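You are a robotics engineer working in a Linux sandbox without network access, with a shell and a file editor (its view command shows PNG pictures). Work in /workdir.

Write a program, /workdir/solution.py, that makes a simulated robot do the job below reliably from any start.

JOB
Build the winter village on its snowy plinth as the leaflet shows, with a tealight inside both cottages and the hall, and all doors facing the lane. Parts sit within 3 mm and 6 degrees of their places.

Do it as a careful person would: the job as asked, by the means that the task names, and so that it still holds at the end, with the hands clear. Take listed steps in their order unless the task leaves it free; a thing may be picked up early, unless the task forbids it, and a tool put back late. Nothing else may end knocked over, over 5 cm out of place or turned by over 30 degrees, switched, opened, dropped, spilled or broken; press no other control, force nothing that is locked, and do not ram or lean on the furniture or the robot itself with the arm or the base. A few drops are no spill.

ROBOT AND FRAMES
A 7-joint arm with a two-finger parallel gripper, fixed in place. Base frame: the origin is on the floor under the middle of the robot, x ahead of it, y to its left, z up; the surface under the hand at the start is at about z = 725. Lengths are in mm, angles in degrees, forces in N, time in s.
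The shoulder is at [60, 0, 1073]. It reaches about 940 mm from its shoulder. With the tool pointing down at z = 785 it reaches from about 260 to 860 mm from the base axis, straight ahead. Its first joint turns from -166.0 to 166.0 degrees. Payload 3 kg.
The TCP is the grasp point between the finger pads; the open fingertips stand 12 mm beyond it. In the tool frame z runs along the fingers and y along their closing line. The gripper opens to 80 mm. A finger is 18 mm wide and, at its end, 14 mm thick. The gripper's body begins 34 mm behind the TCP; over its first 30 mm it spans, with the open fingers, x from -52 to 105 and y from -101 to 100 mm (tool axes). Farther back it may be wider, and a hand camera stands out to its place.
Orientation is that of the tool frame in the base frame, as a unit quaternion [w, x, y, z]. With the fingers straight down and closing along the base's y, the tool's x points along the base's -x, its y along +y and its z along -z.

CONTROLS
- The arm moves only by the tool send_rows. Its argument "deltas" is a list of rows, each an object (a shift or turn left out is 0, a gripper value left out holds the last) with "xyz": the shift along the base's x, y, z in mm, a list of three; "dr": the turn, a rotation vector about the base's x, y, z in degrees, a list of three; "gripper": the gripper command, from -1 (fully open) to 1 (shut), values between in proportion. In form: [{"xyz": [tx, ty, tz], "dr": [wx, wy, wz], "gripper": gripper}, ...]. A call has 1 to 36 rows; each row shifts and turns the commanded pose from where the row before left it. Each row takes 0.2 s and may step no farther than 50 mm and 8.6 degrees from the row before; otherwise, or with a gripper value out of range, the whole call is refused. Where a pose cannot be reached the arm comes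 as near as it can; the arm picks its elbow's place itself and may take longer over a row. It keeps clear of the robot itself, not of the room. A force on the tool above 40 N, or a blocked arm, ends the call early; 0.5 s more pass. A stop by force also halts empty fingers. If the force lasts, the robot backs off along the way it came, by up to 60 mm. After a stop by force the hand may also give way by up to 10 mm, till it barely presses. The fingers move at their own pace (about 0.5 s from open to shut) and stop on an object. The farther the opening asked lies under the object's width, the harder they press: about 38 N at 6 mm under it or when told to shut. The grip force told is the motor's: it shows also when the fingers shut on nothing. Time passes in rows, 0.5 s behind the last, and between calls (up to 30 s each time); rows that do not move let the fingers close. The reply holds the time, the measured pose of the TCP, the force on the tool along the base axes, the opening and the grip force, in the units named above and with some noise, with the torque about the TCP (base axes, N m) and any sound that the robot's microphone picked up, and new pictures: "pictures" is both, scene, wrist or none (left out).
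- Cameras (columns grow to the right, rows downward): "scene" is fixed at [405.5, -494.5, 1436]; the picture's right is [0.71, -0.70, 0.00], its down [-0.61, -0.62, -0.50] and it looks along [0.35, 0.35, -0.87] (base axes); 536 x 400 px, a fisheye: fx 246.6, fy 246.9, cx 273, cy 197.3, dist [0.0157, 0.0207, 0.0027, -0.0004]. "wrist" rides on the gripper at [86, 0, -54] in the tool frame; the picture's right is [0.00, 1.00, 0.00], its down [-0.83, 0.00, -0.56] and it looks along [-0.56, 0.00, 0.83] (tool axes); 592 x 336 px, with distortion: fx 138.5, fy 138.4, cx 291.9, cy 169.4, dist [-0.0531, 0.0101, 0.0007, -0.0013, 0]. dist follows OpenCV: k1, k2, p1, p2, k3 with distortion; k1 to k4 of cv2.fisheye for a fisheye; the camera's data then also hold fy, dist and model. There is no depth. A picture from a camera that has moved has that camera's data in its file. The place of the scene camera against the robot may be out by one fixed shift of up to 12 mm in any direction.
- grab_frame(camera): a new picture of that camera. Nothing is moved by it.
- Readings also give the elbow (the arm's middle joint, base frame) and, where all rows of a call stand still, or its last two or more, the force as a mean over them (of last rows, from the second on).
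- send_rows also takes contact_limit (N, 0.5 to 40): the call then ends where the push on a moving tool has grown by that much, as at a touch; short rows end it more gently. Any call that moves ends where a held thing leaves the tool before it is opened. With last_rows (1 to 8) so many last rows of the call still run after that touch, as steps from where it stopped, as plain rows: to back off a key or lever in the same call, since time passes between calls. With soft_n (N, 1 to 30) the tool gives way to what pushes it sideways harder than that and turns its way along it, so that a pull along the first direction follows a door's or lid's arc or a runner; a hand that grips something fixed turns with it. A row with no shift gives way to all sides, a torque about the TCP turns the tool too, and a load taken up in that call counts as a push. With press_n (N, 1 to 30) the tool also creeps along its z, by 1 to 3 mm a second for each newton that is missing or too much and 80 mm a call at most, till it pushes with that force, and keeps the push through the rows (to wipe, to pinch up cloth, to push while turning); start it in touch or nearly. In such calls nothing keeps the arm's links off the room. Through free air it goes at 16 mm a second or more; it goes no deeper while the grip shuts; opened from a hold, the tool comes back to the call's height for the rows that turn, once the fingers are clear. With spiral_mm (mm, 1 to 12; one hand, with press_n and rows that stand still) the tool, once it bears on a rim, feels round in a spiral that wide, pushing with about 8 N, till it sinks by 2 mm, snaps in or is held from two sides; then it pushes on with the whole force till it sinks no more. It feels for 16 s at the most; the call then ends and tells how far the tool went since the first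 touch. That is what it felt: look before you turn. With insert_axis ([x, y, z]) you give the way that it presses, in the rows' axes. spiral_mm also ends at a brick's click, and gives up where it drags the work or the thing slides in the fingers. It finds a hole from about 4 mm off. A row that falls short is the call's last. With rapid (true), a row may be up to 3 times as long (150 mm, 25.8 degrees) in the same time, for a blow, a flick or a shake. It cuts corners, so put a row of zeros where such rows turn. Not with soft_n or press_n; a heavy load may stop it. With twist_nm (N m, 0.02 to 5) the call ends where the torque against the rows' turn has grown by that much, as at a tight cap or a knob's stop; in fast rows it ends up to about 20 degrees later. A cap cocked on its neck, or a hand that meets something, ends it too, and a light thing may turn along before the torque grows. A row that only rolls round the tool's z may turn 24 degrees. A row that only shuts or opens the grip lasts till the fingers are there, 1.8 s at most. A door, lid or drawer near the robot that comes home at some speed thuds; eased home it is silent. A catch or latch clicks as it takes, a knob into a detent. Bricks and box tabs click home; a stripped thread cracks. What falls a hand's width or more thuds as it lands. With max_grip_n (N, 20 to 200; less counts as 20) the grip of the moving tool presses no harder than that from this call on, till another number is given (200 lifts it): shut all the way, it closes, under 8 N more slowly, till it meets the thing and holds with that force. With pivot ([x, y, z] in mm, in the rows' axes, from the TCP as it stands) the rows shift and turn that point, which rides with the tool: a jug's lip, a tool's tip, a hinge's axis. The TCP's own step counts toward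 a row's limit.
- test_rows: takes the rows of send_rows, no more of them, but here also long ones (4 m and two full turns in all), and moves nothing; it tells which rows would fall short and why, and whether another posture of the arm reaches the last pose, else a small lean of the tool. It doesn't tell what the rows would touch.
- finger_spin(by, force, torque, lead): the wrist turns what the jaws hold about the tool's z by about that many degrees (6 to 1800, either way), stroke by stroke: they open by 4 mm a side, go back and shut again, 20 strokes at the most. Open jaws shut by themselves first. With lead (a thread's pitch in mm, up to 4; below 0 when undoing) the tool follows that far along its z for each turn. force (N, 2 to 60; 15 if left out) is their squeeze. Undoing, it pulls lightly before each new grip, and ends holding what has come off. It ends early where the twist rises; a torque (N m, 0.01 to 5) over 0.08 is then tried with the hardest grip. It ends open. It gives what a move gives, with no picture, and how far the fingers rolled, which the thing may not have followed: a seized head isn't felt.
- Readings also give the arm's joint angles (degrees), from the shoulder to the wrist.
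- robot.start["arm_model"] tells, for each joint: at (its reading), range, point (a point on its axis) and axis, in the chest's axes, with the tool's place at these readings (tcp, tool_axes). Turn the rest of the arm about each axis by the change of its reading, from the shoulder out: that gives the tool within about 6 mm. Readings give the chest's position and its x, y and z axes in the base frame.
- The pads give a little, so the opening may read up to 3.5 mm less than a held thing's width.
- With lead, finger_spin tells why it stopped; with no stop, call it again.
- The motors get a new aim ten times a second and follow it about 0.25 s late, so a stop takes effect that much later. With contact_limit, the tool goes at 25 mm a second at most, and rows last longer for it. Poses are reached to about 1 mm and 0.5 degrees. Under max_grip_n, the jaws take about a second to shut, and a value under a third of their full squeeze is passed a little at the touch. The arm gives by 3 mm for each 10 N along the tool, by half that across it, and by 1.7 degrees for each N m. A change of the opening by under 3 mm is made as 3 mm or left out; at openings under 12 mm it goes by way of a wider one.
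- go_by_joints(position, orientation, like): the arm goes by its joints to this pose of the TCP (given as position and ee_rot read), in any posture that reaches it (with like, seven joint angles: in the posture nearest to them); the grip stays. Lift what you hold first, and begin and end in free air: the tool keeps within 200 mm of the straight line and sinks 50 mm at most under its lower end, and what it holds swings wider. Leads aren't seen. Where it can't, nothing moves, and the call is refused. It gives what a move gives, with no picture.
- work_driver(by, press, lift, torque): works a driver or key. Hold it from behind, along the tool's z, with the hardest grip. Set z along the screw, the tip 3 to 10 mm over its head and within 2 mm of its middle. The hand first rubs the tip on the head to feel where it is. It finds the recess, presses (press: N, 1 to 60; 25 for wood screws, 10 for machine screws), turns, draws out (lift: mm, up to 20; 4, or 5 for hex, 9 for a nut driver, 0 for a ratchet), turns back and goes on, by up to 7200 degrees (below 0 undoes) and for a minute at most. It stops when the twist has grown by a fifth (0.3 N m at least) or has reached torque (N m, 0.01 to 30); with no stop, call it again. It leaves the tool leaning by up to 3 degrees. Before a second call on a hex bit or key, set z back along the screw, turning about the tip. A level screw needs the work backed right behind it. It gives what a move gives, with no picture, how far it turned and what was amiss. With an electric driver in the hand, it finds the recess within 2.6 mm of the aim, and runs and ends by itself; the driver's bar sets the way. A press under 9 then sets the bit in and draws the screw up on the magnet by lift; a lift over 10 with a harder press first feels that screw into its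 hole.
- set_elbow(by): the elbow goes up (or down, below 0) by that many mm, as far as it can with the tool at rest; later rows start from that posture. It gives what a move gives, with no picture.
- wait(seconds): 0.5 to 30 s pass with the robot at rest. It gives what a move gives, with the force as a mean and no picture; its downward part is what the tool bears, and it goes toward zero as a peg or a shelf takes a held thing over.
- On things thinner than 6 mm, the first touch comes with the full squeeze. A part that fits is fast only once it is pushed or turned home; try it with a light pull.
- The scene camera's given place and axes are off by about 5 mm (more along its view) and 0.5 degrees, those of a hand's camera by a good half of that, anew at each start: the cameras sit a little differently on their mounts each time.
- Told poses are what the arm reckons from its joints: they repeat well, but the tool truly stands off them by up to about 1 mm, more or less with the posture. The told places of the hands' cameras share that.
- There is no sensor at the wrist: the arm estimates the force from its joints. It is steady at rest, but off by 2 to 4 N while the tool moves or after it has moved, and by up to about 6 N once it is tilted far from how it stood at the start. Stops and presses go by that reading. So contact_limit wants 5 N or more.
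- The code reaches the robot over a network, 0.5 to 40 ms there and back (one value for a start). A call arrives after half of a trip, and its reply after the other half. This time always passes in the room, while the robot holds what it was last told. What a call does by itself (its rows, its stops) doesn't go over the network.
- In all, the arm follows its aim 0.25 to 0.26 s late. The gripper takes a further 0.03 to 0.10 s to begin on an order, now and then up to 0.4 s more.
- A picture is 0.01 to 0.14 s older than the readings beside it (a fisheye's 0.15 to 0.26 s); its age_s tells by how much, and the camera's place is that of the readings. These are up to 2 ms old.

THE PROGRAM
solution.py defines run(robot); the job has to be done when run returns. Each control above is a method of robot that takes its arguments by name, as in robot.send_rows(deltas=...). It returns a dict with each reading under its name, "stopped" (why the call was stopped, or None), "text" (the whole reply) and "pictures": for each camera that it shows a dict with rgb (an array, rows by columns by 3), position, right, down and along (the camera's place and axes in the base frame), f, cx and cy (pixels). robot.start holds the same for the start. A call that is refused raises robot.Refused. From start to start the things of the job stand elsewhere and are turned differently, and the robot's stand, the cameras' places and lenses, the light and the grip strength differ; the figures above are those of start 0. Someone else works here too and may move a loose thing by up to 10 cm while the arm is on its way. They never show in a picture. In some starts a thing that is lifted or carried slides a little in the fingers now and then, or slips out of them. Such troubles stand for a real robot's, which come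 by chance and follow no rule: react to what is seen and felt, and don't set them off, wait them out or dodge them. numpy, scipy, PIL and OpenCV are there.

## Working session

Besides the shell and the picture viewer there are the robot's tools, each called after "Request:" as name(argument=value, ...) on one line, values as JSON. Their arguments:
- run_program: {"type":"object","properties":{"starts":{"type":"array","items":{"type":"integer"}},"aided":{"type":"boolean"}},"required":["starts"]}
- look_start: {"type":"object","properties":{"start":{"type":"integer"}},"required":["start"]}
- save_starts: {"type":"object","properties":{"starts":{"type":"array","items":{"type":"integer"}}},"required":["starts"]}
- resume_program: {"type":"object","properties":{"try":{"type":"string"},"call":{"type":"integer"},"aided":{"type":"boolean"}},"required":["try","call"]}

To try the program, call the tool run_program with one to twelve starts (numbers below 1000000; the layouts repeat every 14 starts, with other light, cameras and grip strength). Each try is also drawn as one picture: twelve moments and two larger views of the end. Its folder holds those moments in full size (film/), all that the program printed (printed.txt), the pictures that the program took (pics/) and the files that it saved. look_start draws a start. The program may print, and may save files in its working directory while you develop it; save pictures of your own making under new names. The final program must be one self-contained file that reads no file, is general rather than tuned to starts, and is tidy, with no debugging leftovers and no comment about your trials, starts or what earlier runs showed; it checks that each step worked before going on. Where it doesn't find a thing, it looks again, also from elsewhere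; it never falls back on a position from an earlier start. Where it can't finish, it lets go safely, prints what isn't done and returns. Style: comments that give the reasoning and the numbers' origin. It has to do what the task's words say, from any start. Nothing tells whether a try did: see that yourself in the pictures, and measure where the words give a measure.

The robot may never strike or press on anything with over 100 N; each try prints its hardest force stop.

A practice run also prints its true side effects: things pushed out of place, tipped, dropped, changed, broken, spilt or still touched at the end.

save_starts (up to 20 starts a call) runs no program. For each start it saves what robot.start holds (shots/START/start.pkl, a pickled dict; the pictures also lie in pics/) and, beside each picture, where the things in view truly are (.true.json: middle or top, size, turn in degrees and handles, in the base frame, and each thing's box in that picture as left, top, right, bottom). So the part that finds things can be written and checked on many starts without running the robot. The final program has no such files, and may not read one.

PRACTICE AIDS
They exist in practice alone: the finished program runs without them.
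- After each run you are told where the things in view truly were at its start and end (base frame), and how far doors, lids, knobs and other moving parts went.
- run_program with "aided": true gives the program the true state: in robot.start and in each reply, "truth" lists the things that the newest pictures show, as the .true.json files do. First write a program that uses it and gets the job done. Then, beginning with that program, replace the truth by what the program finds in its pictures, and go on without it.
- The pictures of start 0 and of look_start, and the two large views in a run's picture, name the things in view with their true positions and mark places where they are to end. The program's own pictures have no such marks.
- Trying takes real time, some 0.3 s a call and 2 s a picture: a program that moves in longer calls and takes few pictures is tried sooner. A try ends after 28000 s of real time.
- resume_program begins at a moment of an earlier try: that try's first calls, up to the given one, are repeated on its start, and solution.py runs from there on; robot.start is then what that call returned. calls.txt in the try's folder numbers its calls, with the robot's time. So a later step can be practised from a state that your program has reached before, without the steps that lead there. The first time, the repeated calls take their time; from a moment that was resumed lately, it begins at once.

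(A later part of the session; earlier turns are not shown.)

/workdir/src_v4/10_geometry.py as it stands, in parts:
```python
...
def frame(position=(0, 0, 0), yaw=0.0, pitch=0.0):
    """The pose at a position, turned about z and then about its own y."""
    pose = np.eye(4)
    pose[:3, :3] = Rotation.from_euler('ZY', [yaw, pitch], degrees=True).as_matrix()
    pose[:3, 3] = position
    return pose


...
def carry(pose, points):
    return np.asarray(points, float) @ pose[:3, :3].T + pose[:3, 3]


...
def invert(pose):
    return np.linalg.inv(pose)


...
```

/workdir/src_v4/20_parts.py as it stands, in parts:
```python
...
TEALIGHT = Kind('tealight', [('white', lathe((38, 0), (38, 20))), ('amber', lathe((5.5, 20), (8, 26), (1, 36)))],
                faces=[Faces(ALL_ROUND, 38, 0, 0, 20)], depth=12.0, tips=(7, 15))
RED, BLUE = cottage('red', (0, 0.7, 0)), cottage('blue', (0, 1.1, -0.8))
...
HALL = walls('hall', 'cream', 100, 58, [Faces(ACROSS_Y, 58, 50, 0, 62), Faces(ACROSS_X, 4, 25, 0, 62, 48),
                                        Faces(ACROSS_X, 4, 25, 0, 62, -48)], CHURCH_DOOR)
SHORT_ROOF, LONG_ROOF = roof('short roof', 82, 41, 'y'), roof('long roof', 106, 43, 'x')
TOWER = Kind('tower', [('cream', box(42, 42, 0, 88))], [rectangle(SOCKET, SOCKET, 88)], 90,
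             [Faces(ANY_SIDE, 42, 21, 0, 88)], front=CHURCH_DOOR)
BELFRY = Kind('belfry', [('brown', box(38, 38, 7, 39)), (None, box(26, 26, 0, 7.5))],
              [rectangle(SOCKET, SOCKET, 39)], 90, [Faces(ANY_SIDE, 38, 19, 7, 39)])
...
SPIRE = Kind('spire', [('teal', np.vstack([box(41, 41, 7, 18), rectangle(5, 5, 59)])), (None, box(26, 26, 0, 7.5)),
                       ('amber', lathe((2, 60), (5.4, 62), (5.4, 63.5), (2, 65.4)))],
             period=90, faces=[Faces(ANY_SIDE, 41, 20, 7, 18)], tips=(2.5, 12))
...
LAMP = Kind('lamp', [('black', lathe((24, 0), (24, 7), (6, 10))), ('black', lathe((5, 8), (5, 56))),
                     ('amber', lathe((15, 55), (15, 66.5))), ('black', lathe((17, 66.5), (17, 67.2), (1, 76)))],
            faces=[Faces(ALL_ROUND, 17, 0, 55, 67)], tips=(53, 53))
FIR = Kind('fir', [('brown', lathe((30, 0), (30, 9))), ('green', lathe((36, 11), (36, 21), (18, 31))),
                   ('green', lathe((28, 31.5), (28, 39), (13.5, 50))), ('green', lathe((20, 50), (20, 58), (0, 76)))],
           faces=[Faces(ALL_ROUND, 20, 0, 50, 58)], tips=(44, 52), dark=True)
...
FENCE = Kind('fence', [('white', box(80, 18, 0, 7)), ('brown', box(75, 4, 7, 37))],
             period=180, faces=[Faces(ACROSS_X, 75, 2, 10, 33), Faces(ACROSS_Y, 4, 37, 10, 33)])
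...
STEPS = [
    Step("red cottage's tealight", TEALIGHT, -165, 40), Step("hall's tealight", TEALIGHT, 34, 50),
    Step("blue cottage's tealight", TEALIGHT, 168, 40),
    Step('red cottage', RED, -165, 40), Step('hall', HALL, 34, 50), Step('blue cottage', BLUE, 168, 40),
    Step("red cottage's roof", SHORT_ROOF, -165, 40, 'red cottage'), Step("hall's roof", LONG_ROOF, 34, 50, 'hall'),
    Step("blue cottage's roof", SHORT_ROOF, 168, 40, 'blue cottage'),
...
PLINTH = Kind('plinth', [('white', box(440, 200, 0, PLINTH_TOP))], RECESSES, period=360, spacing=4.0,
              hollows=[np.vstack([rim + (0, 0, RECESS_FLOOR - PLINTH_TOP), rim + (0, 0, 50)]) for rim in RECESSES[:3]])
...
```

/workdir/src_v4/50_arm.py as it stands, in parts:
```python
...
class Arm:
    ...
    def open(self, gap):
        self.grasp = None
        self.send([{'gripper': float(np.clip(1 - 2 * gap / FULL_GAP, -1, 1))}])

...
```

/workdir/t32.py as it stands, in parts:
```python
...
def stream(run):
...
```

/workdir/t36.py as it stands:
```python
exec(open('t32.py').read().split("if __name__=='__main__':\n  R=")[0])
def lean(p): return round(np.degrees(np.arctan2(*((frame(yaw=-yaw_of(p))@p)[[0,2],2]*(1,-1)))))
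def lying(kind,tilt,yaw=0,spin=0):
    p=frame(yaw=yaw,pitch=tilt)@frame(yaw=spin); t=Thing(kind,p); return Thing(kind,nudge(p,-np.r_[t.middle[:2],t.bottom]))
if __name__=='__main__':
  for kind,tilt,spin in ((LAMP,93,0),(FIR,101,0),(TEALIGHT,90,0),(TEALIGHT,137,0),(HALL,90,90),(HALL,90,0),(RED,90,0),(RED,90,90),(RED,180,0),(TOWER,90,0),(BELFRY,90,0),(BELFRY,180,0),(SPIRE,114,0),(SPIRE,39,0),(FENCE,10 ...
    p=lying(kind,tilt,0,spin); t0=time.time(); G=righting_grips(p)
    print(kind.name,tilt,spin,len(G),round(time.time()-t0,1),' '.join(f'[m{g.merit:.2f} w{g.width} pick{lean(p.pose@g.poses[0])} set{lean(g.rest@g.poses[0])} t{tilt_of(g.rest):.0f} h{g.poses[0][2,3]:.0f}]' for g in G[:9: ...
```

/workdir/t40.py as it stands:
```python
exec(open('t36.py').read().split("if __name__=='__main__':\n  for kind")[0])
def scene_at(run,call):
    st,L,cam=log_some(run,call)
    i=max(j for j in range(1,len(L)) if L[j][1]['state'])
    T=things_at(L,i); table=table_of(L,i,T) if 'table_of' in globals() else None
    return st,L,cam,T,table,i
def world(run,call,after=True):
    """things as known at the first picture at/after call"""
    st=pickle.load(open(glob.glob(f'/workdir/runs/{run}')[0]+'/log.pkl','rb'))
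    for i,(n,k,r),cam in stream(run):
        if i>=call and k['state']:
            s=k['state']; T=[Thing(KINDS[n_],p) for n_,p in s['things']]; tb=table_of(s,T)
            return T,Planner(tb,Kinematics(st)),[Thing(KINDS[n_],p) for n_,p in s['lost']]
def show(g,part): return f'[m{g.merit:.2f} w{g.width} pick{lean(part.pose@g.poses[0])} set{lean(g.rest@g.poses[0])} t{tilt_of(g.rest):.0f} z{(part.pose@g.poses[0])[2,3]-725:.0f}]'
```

Request:
run_program(starts=[41,42,43,44,45,46,47,48], aided=true)

```text
start 41: the program ran to its end; ended at 989 s after 627 calls; force stops 0; side effects: none; picture: runs/029_start41/film.png
truly, at the start (base frame, mm): snowy plinth middle [467.0, 246.0, 736.0], turned -45.0 degrees; battery tealight middle [300.0, 514.0, 743.0], turned 52.0 degrees; red cottage middle [709.0, -92.0, 756.0], turned 152.0 degrees; short snowy roof middle [655.0, 299.0, 754.0], turned -131.0 degrees; battery tealight middle [421.0, 638.0, 743.0], turned -87.0 degrees; cream church hall middle [192.0, 445.0, 756.0], turned -122.0 degrees; long snowy roof middle [252.0, 727.0, 755.0], turned -7.0 degrees; battery tealight middle [555.0, 404.0, 743.0], turned 41.0 degrees; blue cottage middle [219.0, 271.0, 756.0], turned -154.0 degrees; short snowy roof middle [864.0, 14.0, 754.0], turned 67.0 degrees; cream church tower middle [153.0, 345.0, 769.0], turned 56.0 degrees; brown belfry middle [331.0, 580.0, 744.0], turned 140.0 degrees; teal spire middle [94.0, 518.0, 756.0], turned 169.0 degrees; green wooden fir middle [721.0, 57.0, 762.0], turned 110.0 degrees; green wooden fir middle [495.0, -23.0, 762.0], turned -44.0 degrees; green wooden fir middle [773.0, -144.0, 762.0], turned -103.0 degrees
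truly, at the end (base frame, mm): snowy plinth middle [467.0, 246.0, 736.0], turned -45.0 degrees; red cottage middle [379.0, 391.0, 771.0], turned -45.0 degrees; short snowy roof middle [378.0, 392.0, 824.0], turned 135.0 degrees; cream church hall middle [526.0, 259.0, 771.0], turned -45.0 degrees; long snowy roof middle [526.0, 259.0, 825.0], turned -45.0 degrees; blue cottage middle [614.0, 157.0, 771.0], turned -45.0 degrees; short snowy roof middle [615.0, 157.0, 824.0], turned 135.0 degrees; cream church tower middle [458.0, 326.0, 784.0], turned -45.0 degrees; brown belfry middle [458.0, 326.0, 840.0], turned 45.0 degrees; teal spire middle [457.0, 326.0, 884.0], turned 45.0 degrees; green wooden fir middle [555.0, 71.0, 777.0], turned 170.0 degrees; green wooden fir middle [289.0, 337.0, 777.0], turned -73.0 degrees; green wooden fir middle [529.0, 156.0, 777.0], turned -102.0 degrees; black lamp post middle [340.0, 285.0, 777.0], turned 122.0 degrees; black lamp post middle [473.0, 145.0, 778.0], turned 86.0 degrees; brown picket fence middle [399.0, 227.0, 759.0], turned -45.0 degrees
{}
cpu 129 built 18 calls 627 + 0

start 42: the program ran to its end; ended at 933 s after 567 calls; force stops 0; side effects: none; picture: runs/029_start42/film.png
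truly, at the start (base frame, mm): snowy plinth middle [424.0, 363.0, 736.0], turned -46.0 degrees; battery tealight middle [512.0, 522.0, 743.0], turned 78.0 degrees; red cottage middle [731.0, 59.0, 756.0], turned -147.0 degrees; short snowy roof middle [865.0, 290.0, 754.0], turned -41.0 degrees; battery tealight middle [438.0, 546.0, 743.0], turned 130.0 degrees; cream church hall middle [171.0, 390.0, 756.0], turned 136.0 degrees; long snowy roof middle [219.0, 645.0, 755.0], turned -60.0 degrees; battery tealight middle [758.0, 297.0, 743.0], turned 134.0 degrees; blue cottage middle [327.0, 680.0, 756.0], turned 59.0 degrees; short snowy roof middle [608.0, 21.0, 754.0], turned 131.0 degrees; cream church tower middle [-12.0, 661.0, 769.0], turned -57.0 degrees; brown belfry middle [181.0, 533.0, 744.0], turned 1.0 degrees; teal spire middle [43.0, 601.0, 756.0], turned -3.0 degrees; green wooden fir middle [641.0, 174.0, 762.0], turned 132.0 degrees; green wooden fir middle [701.0, -56.0, 762.0], turned 30.0 degrees; green wooden fir middle [873.0, 72.0, 762.0], turned -102.0 degrees
truly, at the end (base frame, mm): snowy plinth middle [424.0, 363.0, 736.0], turned -46.0 degrees; red cottage middle [339.0, 510.0, 771.0], turned -46.0 degrees; short snowy roof middle [569.0, 270.0, 824.0], turned -47.0 degrees; cream church hall middle [483.0, 374.0, 771.0], turned -46.0 degrees; long snowy roof middle [483.0, 374.0, 825.0], turned -46.0 degrees; blue cottage middle [569.0, 270.0, 771.0], turned -47.0 degrees; short snowy roof middle [339.0, 509.0, 824.0], turned 134.0 degrees; cream church tower middle [417.0, 442.0, 784.0], turned -46.0 degrees; brown belfry middle [417.0, 442.0, 840.0], turned 43.0 degrees; teal spire middle [417.0, 441.0, 884.0], turned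 -47.0 degrees; green wooden fir middle [485.0, 272.0, 777.0], turned 71.0 degrees; green wooden fir middle [247.0, 457.0, 777.0], turned -1.0 degrees; green wooden fir middle [508.0, 187.0, 777.0], turned -133.0 degrees; black lamp post middle [297.0, 404.0, 777.0], turned -14.0 degrees; black lamp post middle [426.0, 262.0, 777.0], turned -68.0 degrees; brown picket fence middle [355.0, 346.0, 759.0], turned -47.0 degrees
{}
cpu 152 built 18 calls 567 + 0

start 43: the program ran to its end; ended at 777 s after 510 calls; force stops 0; side effects: none; picture: runs/029_start43/film.png
truly, at the start (base frame, mm): snowy plinth middle [458.0, 354.0, 736.0], turned -45.0 degrees; battery tealight middle [424.0, 603.0, 743.0], turned 20.0 degrees; red cottage middle [640.0, 95.0, 756.0], turned -89.0 degrees; short snowy roof middle [760.0, 190.0, 754.0], turned 46.0 degrees; battery tealight middle [573.0, 464.0, 743.0], turned -76.0 degrees; cream church hall middle [49.0, 570.0, 756.0], turned 5.0 degrees; long snowy roof middle [185.0, 530.0, 755.0], turned 42.0 degrees; battery tealight middle [620.0, 406.0, 743.0], turned -138.0 degrees; blue cottage middle [288.0, 654.0, 756.0], turned -26.0 degrees; short snowy roof middle [677.0, -58.0, 754.0], turned 179.0 degrees; cream church tower middle [210.0, 787.0, 769.0], turned -53.0 degrees; brown belfry middle [444.0, 676.0, 744.0], turned -115.0 degrees; teal spire middle [414.0, 773.0, 756.0], turned -116.0 degrees; green wooden fir middle [402.0, 176.0, 762.0], turned 179.0 degrees; green wooden fir middle [496.0, 65.0, 762.0], turned 94.0 degrees; green wooden fir middle [585.0, -13.0, 762.0], turned -16.0 degrees
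truly, at the end (base frame, mm): snowy plinth middle [458.0, 354.0, 736.0], turned -45.0 degrees; red cottage middle [369.0, 499.0, 771.0], turned -45.0 degrees; short snowy roof middle [605.0, 264.0, 824.0], turned -44.0 degrees; cream church hall middle [517.0, 366.0, 771.0], turned -45.0 degrees; long snowy roof middle [517.0, 366.0, 825.0], turned 135.0 degrees; blue cottage middle [605.0, 264.0, 771.0], turned -45.0 degrees; short snowy roof middle [368.0, 500.0, 824.0], turned 135.0 degrees; cream church tower middle [449.0, 432.0, 784.0], turned -45.0 degrees; brown belfry middle [449.0, 433.0, 840.0], turned -45.0 degrees; teal spire middle [450.0, 433.0, 884.0], turned 45.0 degrees; green wooden fir middle [520.0, 263.0, 777.0], turned 133.0 degrees; green wooden fir middle [545.0, 179.0, 777.0], turned 139.0 degrees; green wooden fir middle [280.0, 444.0, 777.0], turned -46.0 degrees; black lamp post middle [462.0, 253.0, 777.0], turned -70.0 degrees; black lamp post middle [331.0, 393.0, 777.0], turned 77.0 degrees; brown picket fence middle [389.0, 335.0, 759.0], turned -45.0 degrees
{}
cpu 107 built 18 calls 510 + 0

start 44: the program ran to its end; ended at 1054 s after 669 calls; force stops 0; side effects: none; picture: runs/029_start44/film.png
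truly, at the start (base frame, mm): snowy plinth middle [392.0, -93.0, 736.0], turned 97.0 degrees; battery tealight middle [662.0, 41.0, 743.0], turned -67.0 degrees; red cottage middle [371.0, -421.0, 756.0], turned 96.0 degrees; short snowy roof middle [587.0, -627.0, 754.0], turned 124.0 degrees; battery tealight middle [618.0, -71.0, 743.0], turned 142.0 degrees; cream church hall middle [383.0, 416.0, 756.0], turned 144.0 degrees; long snowy roof middle [413.0, 281.0, 755.0], turned -26.0 degrees; battery tealight middle [661.0, -231.0, 743.0], turned 43.0 degrees; blue cottage middle [584.0, 152.0, 756.0], turned -20.0 degrees; short snowy roof middle [670.0, -442.0, 754.0], turned 91.0 degrees; cream church tower middle [576.0, 373.0, 769.0], turned -59.0 degrees; brown belfry middle [296.0, 218.0, 744.0], turned 158.0 degrees; teal spire middle [531.0, 265.0, 756.0], turned 60.0 degrees; green wooden fir middle [543.0, -393.0, 762.0], turned -76.0 degrees; green wooden fir middle [454.0, -512.0, 762.0], turned -179.0 degrees; green wooden fir middle [564.0, -169.0, 762.0], turned 60.0 degrees
truly, at the end (base frame, mm): snowy plinth middle [392.0, -93.0, 736.0], turned 97.0 degrees; red cottage middle [373.0, -261.0, 771.0], turned 97.0 degrees; short snowy roof middle [332.0, 69.0, 824.0], turned 97.0 degrees; cream church hall middle [338.0, -65.0, 771.0], turned 98.0 degrees; long snowy roof middle [338.0, -65.0, 825.0], turned 97.0 degrees; blue cottage middle [332.0, 69.0, 771.0], turned 97.0 degrees; short snowy roof middle [374.0, -261.0, 824.0], turned 97.0 degrees; cream church tower middle [351.0, -161.0, 784.0], turned 97.0 degrees; brown belfry middle [350.0, -161.0, 840.0], turned 97.0 degrees; teal spire middle [350.0, -161.0, 884.0], turned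 6.0 degrees; green wooden fir middle [398.0, 17.0, 777.0], turned -106.0 degrees; green wooden fir middle [430.0, 98.0, 777.0], turned 158.0 degrees; green wooden fir middle [478.0, -273.0, 777.0], turned 142.0 degrees; black lamp post middle [468.0, -203.0, 777.0], turned 155.0 degrees; black lamp post middle [450.0, -10.0, 777.0], turned 170.0 degrees; brown picket fence middle [459.0, -121.0, 759.0], turned 97.0 degrees
{}
cpu 159 built 18 calls 662 + 0

start 45: the program ran to its end; ended at 965 s after 588 calls; force stops 0; side effects: none; picture: runs/029_start45/film.png
truly, at the start (base frame, mm): snowy plinth middle [391.0, -161.0, 736.0], turned 87.0 degrees; battery tealight middle [629.0, -43.0, 743.0], turned 17.0 degrees; red cottage middle [643.0, -633.0, 756.0], turned -21.0 degrees; short snowy roof middle [337.0, -564.0, 754.0], turned -26.0 degrees; battery tealight middle [583.0, -124.0, 743.0], turned 174.0 degrees; cream church hall middle [312.0, 224.0, 756.0], turned 31.0 degrees; long snowy roof middle [478.0, 163.0, 755.0], turned -61.0 degrees; battery tealight middle [587.0, -342.0, 743.0], turned -122.0 degrees; blue cottage middle [679.0, 286.0, 756.0], turned 82.0 degrees; short snowy roof middle [414.0, -675.0, 754.0], turned 89.0 degrees; cream church tower middle [316.0, 351.0, 769.0], turned 3.0 degrees; brown belfry middle [610.0, 59.0, 744.0], turned -127.0 degrees; teal spire middle [567.0, 338.0, 756.0], turned -14.0 degrees; green wooden fir middle [641.0, -439.0, 762.0], turned -22.0 degrees; green wooden fir middle [594.0, -536.0, 762.0], turned -91.0 degrees; green wooden fir middle [718.0, -541.0, 762.0], turned 167.0 degrees
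truly, at the end (base frame, mm): snowy plinth middle [391.0, -161.0, 736.0], turned 87.0 degrees; red cottage middle [344.0, -324.0, 771.0], turned 87.0 degrees; short snowy roof middle [360.0, 8.0, 824.0], turned -92.0 degrees; cream church hall middle [342.0, -125.0, 771.0], turned 87.0 degrees; long snowy roof middle [342.0, -125.0, 825.0], turned 87.0 degrees; blue cottage middle [359.0, 9.0, 771.0], turned 87.0 degrees; short snowy roof middle [344.0, -324.0, 824.0], turned 87.0 degrees; cream church tower middle [338.0, -221.0, 784.0], turned 87.0 degrees; brown belfry middle [338.0, -221.0, 840.0], turned 177.0 degrees; teal spire middle [339.0, -222.0, 884.0], turned -93.0 degrees; green wooden fir middle [416.0, -54.0, 777.0], turned -55.0 degrees; green wooden fir middle [443.0, -354.0, 777.0], turned 12.0 degrees; green wooden fir middle [461.0, 20.0, 777.0], turned -16.0 degrees; black lamp post middle [462.0, -89.0, 777.0], turned -126.0 degrees; black lamp post middle [446.0, -282.0, 777.0], turned -15.0 degrees; brown picket fence middle [451.0, -199.0, 759.0], turned 87.0 degrees
{}
cpu 159 built 18 calls 588 + 0

start 46: the program ran to its end; ended at 806 s after 515 calls; force stops 0; side effects: none; picture: runs/029_start46/film.png
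truly, at the start (base frame, mm): snowy plinth middle [511.0, -100.0, 736.0], turned -90.0 degrees; battery tealight middle [688.0, -105.0, 743.0], turned 36.0 degrees; red cottage middle [528.0, -398.0, 756.0], turned -58.0 degrees; short snowy roof middle [739.0, -398.0, 754.0], turned 158.0 degrees; battery tealight middle [670.0, -31.0, 743.0], turned 10.0 degrees; cream church hall middle [353.0, 286.0, 756.0], turned -82.0 degrees; long snowy roof middle [757.0, 248.0, 755.0], turned 60.0 degrees; battery tealight middle [664.0, -261.0, 743.0], turned 118.0 degrees; blue cottage middle [675.0, 69.0, 756.0], turned -180.0 degrees; short snowy roof middle [368.0, -510.0, 754.0], turned 138.0 degrees; cream church tower middle [359.0, 1.0, 769.0], turned -119.0 degrees; brown belfry middle [530.0, 270.0, 744.0], turned 4.0 degrees; teal spire middle [485.0, 333.0, 756.0], turned 92.0 degrees; green wooden fir middle [431.0, -380.0, 762.0], turned 24.0 degrees; green wooden fir middle [639.0, -452.0, 762.0], turned 144.0 degrees; green wooden fir middle [557.0, -502.0, 762.0], turned -150.0 degrees
truly, at the end (base frame, mm): snowy plinth middle [511.0, -100.0, 736.0], turned -90.0 degrees; red cottage middle [551.0, 64.0, 771.0], turned -90.0 degrees; short snowy roof middle [551.0, 65.0, 824.0], turned 90.0 degrees; cream church hall middle [561.0, -135.0, 771.0], turned -90.0 degrees; long snowy roof middle [562.0, -134.0, 825.0], turned 90.0 degrees; blue cottage middle [551.0, -268.0, 771.0], turned -90.0 degrees; short snowy roof middle [552.0, -268.0, 824.0], turned 90.0 degrees; cream church tower middle [561.0, -38.0, 784.0], turned -90.0 degrees; brown belfry middle [561.0, -38.0, 840.0], turned -90.0 degrees; teal spire middle [562.0, -38.0, 884.0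], turned 90.0 degrees; green wooden fir middle [490.0, -208.0, 777.0], turned 9.0 degrees; green wooden fir middle [449.0, -285.0, 777.0], turned -156.0 degrees; green wooden fir middle [449.0, 90.0, 777.0], turned -180.0 degrees; black lamp post middle [449.0, 17.0, 777.0], turned -128.0 degrees; black lamp post middle [443.0, -175.0, 777.0], turned -168.0 degrees; brown picket fence middle [448.0, -65.0, 759.0], turned 90.0 degrees
{}
cpu 120 built 18 calls 515 + 0

start 47: the program ran to its end; ended at 828 s after 513 calls; force stops 0; side effects: none; picture: runs/029_start47/film.png
truly, at the start (base frame, mm): snowy plinth middle [503.0, 291.0, 736.0], turned -45.0 degrees; battery tealight middle [657.0, 383.0, 743.0], turned 135.0 degrees; red cottage middle [790.0, -142.0, 756.0], turned -145.0 degrees; short snowy roof middle [742.0, 65.0, 754.0], turned 102.0 degrees; battery tealight middle [781.0, 255.0, 743.0], turned -50.0 degrees; cream church hall middle [192.0, 396.0, 756.0], turned 107.0 degrees; long snowy roof middle [285.0, 503.0, 755.0], turned 76.0 degrees; battery tealight middle [727.0, 305.0, 743.0], turned 11.0 degrees; blue cottage middle [313.0, 676.0, 756.0], turned -163.0 degrees; short snowy roof middle [656.0, -89.0, 754.0], turned -90.0 degrees; cream church tower middle [223.0, 736.0, 769.0], turned 48.0 degrees; brown belfry middle [158.0, 549.0, 744.0], turned 176.0 degrees; teal spire middle [245.0, 628.0, 756.0], turned 43.0 degrees; green wooden fir middle [921.0, 181.0, 762.0], turned 52.0 degrees; green wooden fir middle [848.0, -26.0, 762.0], turned 39.0 degrees; green wooden fir middle [904.0, 43.0, 762.0], turned -58.0 degrees
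truly, at the end (base frame, mm): snowy plinth middle [503.0, 291.0, 736.0], turned -45.0 degrees; red cottage middle [414.0, 435.0, 771.0], turned -45.0 degrees; short snowy roof middle [651.0, 200.0, 824.0], turned 135.0 degrees; cream church hall middle [562.0, 303.0, 771.0], turned -45.0 degrees; long snowy roof middle [563.0, 303.0, 825.0], turned 135.0 degrees; blue cottage middle [650.0, 200.0, 771.0], turned -44.0 degrees; short snowy roof middle [414.0, 436.0, 824.0], turned -45.0 degrees; cream church tower middle [494.0, 370.0, 784.0], turned -45.0 degrees; brown belfry middle [494.0, 370.0, 840.0], turned 135.0 degrees; teal spire middle [494.0, 370.0, 884.0], turned -46.0 degrees; green wooden fir middle [590.0, 116.0, 777.0], turned 112.0 degrees; green wooden fir middle [324.0, 382.0, 777.0], turned 9.0 degrees; green wooden fir middle [564.0, 200.0, 777.0], turned -43.0 degrees; black lamp post middle [508.0, 189.0, 777.0], turned -27.0 degrees; black lamp post middle [376.0, 330.0, 777.0], turned -19.0 degrees; brown picket fence middle [434.0, 271.0, 759.0], turned -45.0 degrees
{}
cpu 131 built 18 calls 513 + 0

start 48: the program ran to its end; ended at 997 s after 599 calls; force stops 0; side effects: none; picture: runs/029_start48/film.png
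truly, at the start (base frame, mm): snowy plinth middle [461.0, 309.0, 736.0], turned -51.0 degrees; battery tealight middle [553.0, 446.0, 743.0], turned -27.0 degrees; red cottage middle [823.0, -33.0, 756.0], turned -77.0 degrees; short snowy roof middle [698.0, 132.0, 754.0], turned 129.0 degrees; battery tealight middle [662.0, 424.0, 743.0], turned -139.0 degrees; cream church hall middle [129.0, 471.0, 756.0], turned -155.0 degrees; long snowy roof middle [254.0, 553.0, 755.0], turned -42.0 degrees; battery tealight middle [889.0, 139.0, 743.0], turned 70.0 degrees; blue cottage middle [299.0, 694.0, 756.0], turned -82.0 degrees; short snowy roof middle [678.0, -95.0, 754.0], turned -142.0 degrees; cream church tower middle [155.0, 623.0, 769.0], turned -178.0 degrees; brown belfry middle [280.0, 798.0, 744.0], turned 50.0 degrees; teal spire middle [335.0, 591.0, 756.0], turned 155.0 degrees; green wooden fir middle [781.0, 170.0, 762.0], turned 160.0 degrees; green wooden fir middle [602.0, 57.0, 762.0], turned 74.0 degrees; green wooden fir middle [730.0, -10.0, 762.0], turned 54.0 degrees
truly, at the end (base frame, mm): snowy plinth middle [461.0, 309.0, 736.0], turned -51.0 degrees; red cottage middle [388.0, 463.0, 771.0], turned -51.0 degrees; short snowy roof middle [388.0, 463.0, 824.0], turned 129.0 degrees; cream church hall middle [521.0, 314.0, 771.0], turned -51.0 degrees; long snowy roof middle [522.0, 314.0, 825.0], turned -51.0 degrees; blue cottage middle [598.0, 205.0, 771.0], turned -51.0 degrees; short snowy roof middle [598.0, 205.0, 824.0], turned -51.0 degrees; cream church tower middle [461.0, 390.0, 784.0], turned -51.0 degrees; brown belfry middle [461.0, 389.0, 840.0], turned 39.0 degrees; teal spire middle [460.0, 389.0, 884.0],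 turned 39.0 degrees; green wooden fir middle [292.0, 418.0, 777.0], turned 110.0 degrees; green wooden fir middle [530.0, 127.0, 777.0], turned 132.0 degrees; green wooden fir middle [513.0, 212.0, 777.0], turned 27.0 degrees; black lamp post middle [455.0, 209.0, 777.0], turned -127.0 degrees; black lamp post middle [338.0, 361.0, 777.0], turned 26.0 degrees; brown picket fence middle [390.0, 297.0, 759.0], turned 129.0 degrees
{}
cpu 171 built 18 calls 599 + 0
```

```bash
cd /workdir; python ev.py 029 | cut -c1-1200
```

```text
== 029_start41 18 | last:  INSPECTED call 624 t 976.6 18
aside@222 t0; aside@359 t0; aside@455 t0
== 029_start42 18 | last:  INSPECTED call 564 t 915.9 18
!it slipped in the fingers@227; lost long roof@227 e61 t0/0; seek long roof@247 m1.31 e2 t0/0; aside@394 t0; slid lamp@460 4.; slid lamp@463 4.; spiral@467
== 029_start43 18 | last:  INSPECTED call 507 t 762.8 18

== 029_start44 18 | last:  INSPECTED call 660 t 1047.2 18
!it slipped in the fingers@112; lost tealight@112 e23 t0/25; seek tealight@130 m0.67 e9 t127/16; !the fingers stop at 0 mm, not at@147; lost tealight@149 e83 t126/0; seek tealight@166 m0.97 e1 t1/0;    [ REFUSED go_by_joints it found no way there; nothing moved ]; !it slipped in the fingers@562; lost fir@562 e29 t1/0; seek fir@580 m1.06 e1 t0/0
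== 029_start45 18 | last:  INSPECTED call 585 t 945.7 18
!the hand met something@84; lost tealight@86 e57 t0/0; seek tealight@105 m1.0 e1 t1/0; aside@344 t0
== 029_start46 18 | last:  INSPECTED call 510 t 794.8 18

== 029_start47 18 | last:  INSPECTED call 510 t 812.9 18
slid lamp@377 -0.1
== 029_start48 18 | last:  INSPECTED call 596 t 984.9 18
!it is not between the fingers@56; lost tealight@58 e79 t0/0; seek tealight@77 m0.99 e1 t1/0; !it slipped in the fingers@294; lost short roof@294 e109 t0/0; lost fir@313 e19 t0/0; seek short roof@313 m1.22 e1 t0/0; seek fir@328 m1.05 e2 t1/0; slid fir@521 4. e2 t0/0; slid fir@524 4. e2 t0/0
```

```bash
cd /workdir; ls runs/029_start41 | head -20; cat runs/029_start41/printed.txt | head; cat > chk.py <<'EOF'
import sys
exec(open('t40.py').read())
NAMES={'snowy plinth':PLINTH,'battery tealight':TEALIGHT,'red cottage':RED,'blue cottage':BLUE,'short snowy roof':SHORT_ROOF,'long snowy roof':LONG_ROOF,'cream church hall':HALL,'cream church tower':TOWER,'brown belfry':BELFRY,'teal spire':SPIRE,'green wooden fir':FIR,'black lamp post':LAMP,'brown picket fence':FENCE}
for d in sorted(glob.glob(f'runs/{sys.argv[1]}*')):
    last={}; pl=None
    for i,(n,k,r),cam in stream(d.split('/')[-1]):
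        for t in r.get('truth',[]) if r['pictures'] else []:
            if t['name']=='snowy plinth': pl=t
        if pl and r['pictures']:
            P=frame(pl['centre'],pl['yaw'])
            for t in r.get('truth',[]):
                kind=NAMES.get(t['name']); c=carry(invert(P),t['centre'])
                for s in STEPS:
                    if s.kind is kind and np.hypot(c[0]-s.x,c[1]-s.y)<8:
                        per=360 if kind.front else kind.period
                        last[s.name]=(np.hypot(c[0]-s.x,c[1]-s.y),t['centre'][2],t['tilt'],((t['yaw']-pl['yaw']+per/2)%per-per/2) if per else 0,i)
    print(d,len(last),'max off %.1f'%max(v[0] for v in last.values()),'tilt',max(v[2] for v in last.values()),'yaw %.1f'%max(abs(v[3]) for v in last.values()),[(k,v[1],v[2]) for k,v in last.items() if v[2]>1 or 'lamp' in k or 'tealight' in k])
EOF
python chk.py 029 | cut -c1-420
```

```text
calls.txt
debug.txt
film
film.png
log.pkl
pics
printed.txt
solution.py
{}
cpu 129 built 18 calls 627 + 0Traceback (most recent call last):
  File "/workdir/chk.py", line 4, in <module>
    for d in sorted(glob.glob(f'runs/{sys.argv[1]}*')):
                                      ~~~~~~~~^^^
IndexError: list index out of range
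```

View /workdir/runs/029_start41/film.png

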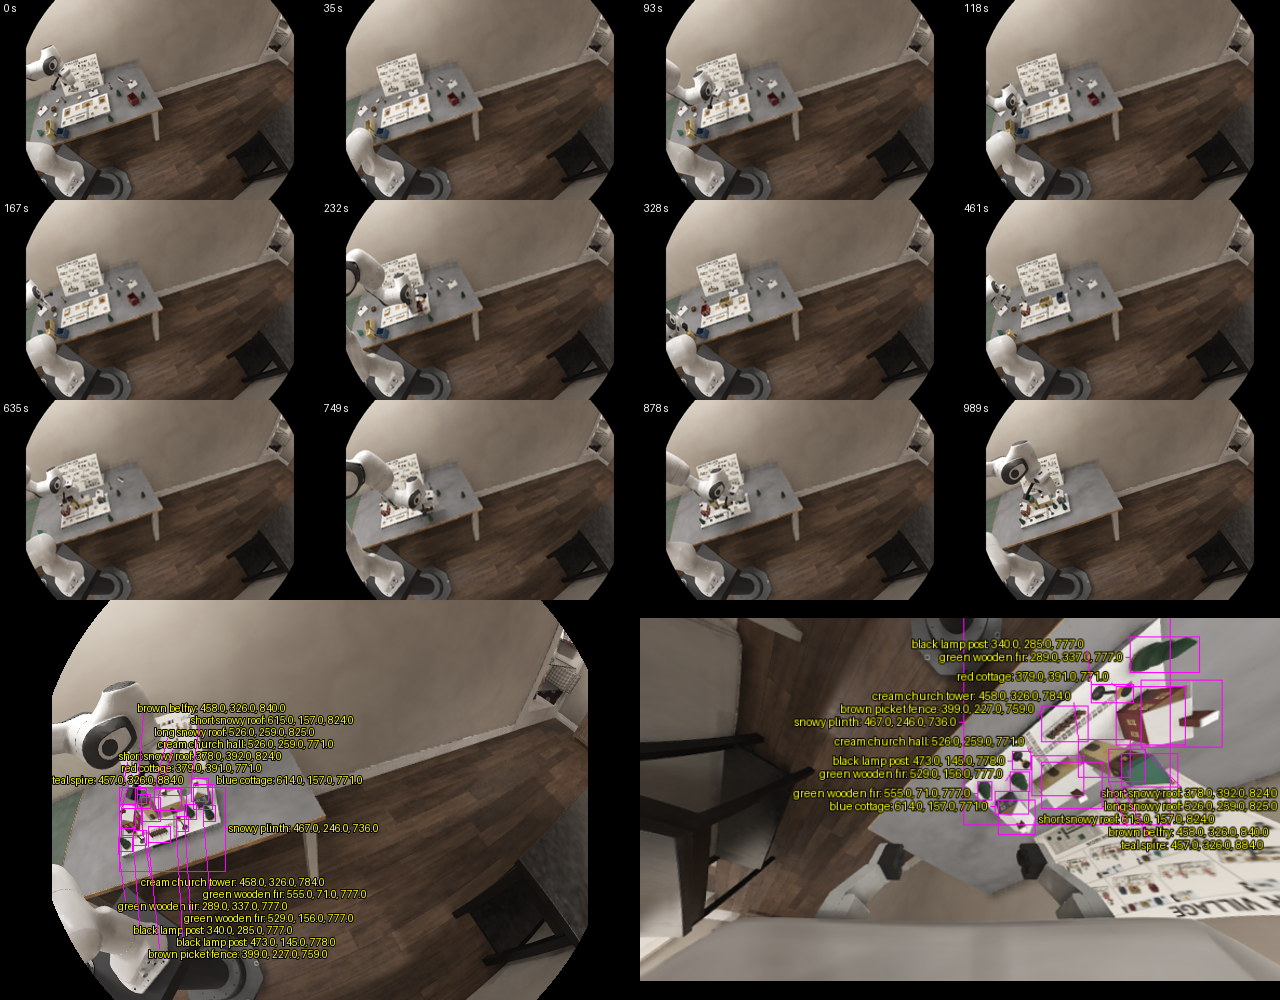

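```bash
cd /workdir; sed -i '1s/.*/import sys; WHICH=sys.argv[1]/; s/{sys.argv\[1\]}/{WHICH}/' chk.py; python chk.py 029 | cut -c1-420
```

```text
runs/029_start41 15 max off 1.8 tilt 0 yaw 0.0 [("red cottage's tealight", 753.0, 0), ("hall's tealight", 753.0, 0), ("blue cottage's tealight", 753.0, 0)]
runs/029_start42 15 max off 1.3 tilt 0 yaw 1.0 [("red cottage's tealight", 753.0, 0), ("hall's tealight", 753.0, 0), ("blue cottage's tealight", 753.0, 0)]
runs/029_start43 15 max off 1.9 tilt 0 yaw 1.0 [("red cottage's tealight", 753.0, 0), ("hall's tealight", 753.0, 0), ("blue cottage's tealight", 753.0, 0)]
runs/029_start44 15 max off 1.7 tilt 0 yaw 1.0 [("red cottage's tealight", 753.0, 0), ("hall's tealight", 753.0, 0), ("blue cottage's tealight", 753.0, 0)]
runs/029_start45 15 max off 2.1 tilt 0 yaw 1.0 [("red cottage's tealight", 753.0, 0), ("hall's tealight", 753.0, 0), ("blue cottage's tealight", 753.0, 0)]
runs/029_start46 15 max off 1.4 tilt 0 yaw 0.0 [("red cottage's tealight", 753.0, 0), ("hall's tealight", 753.0, 0), ("blue cottage's tealight", 753.0, 0)]
runs/029_start47 15 max off 1.3 tilt 0 yaw 1.0 [("red cottage's tealight", 753.0, 0), ("hall's tealight", 753.0, 0), ("blue cottage's tealight", 753.0, 0)]
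runs/029_start48 15 max off 1.4 tilt 0 yaw 0.0 [("red cottage's tealight", 753.0, 0), ("hall's tealight", 753.0, 0), ("blue cottage's tealight", 753.0, 0)]
```

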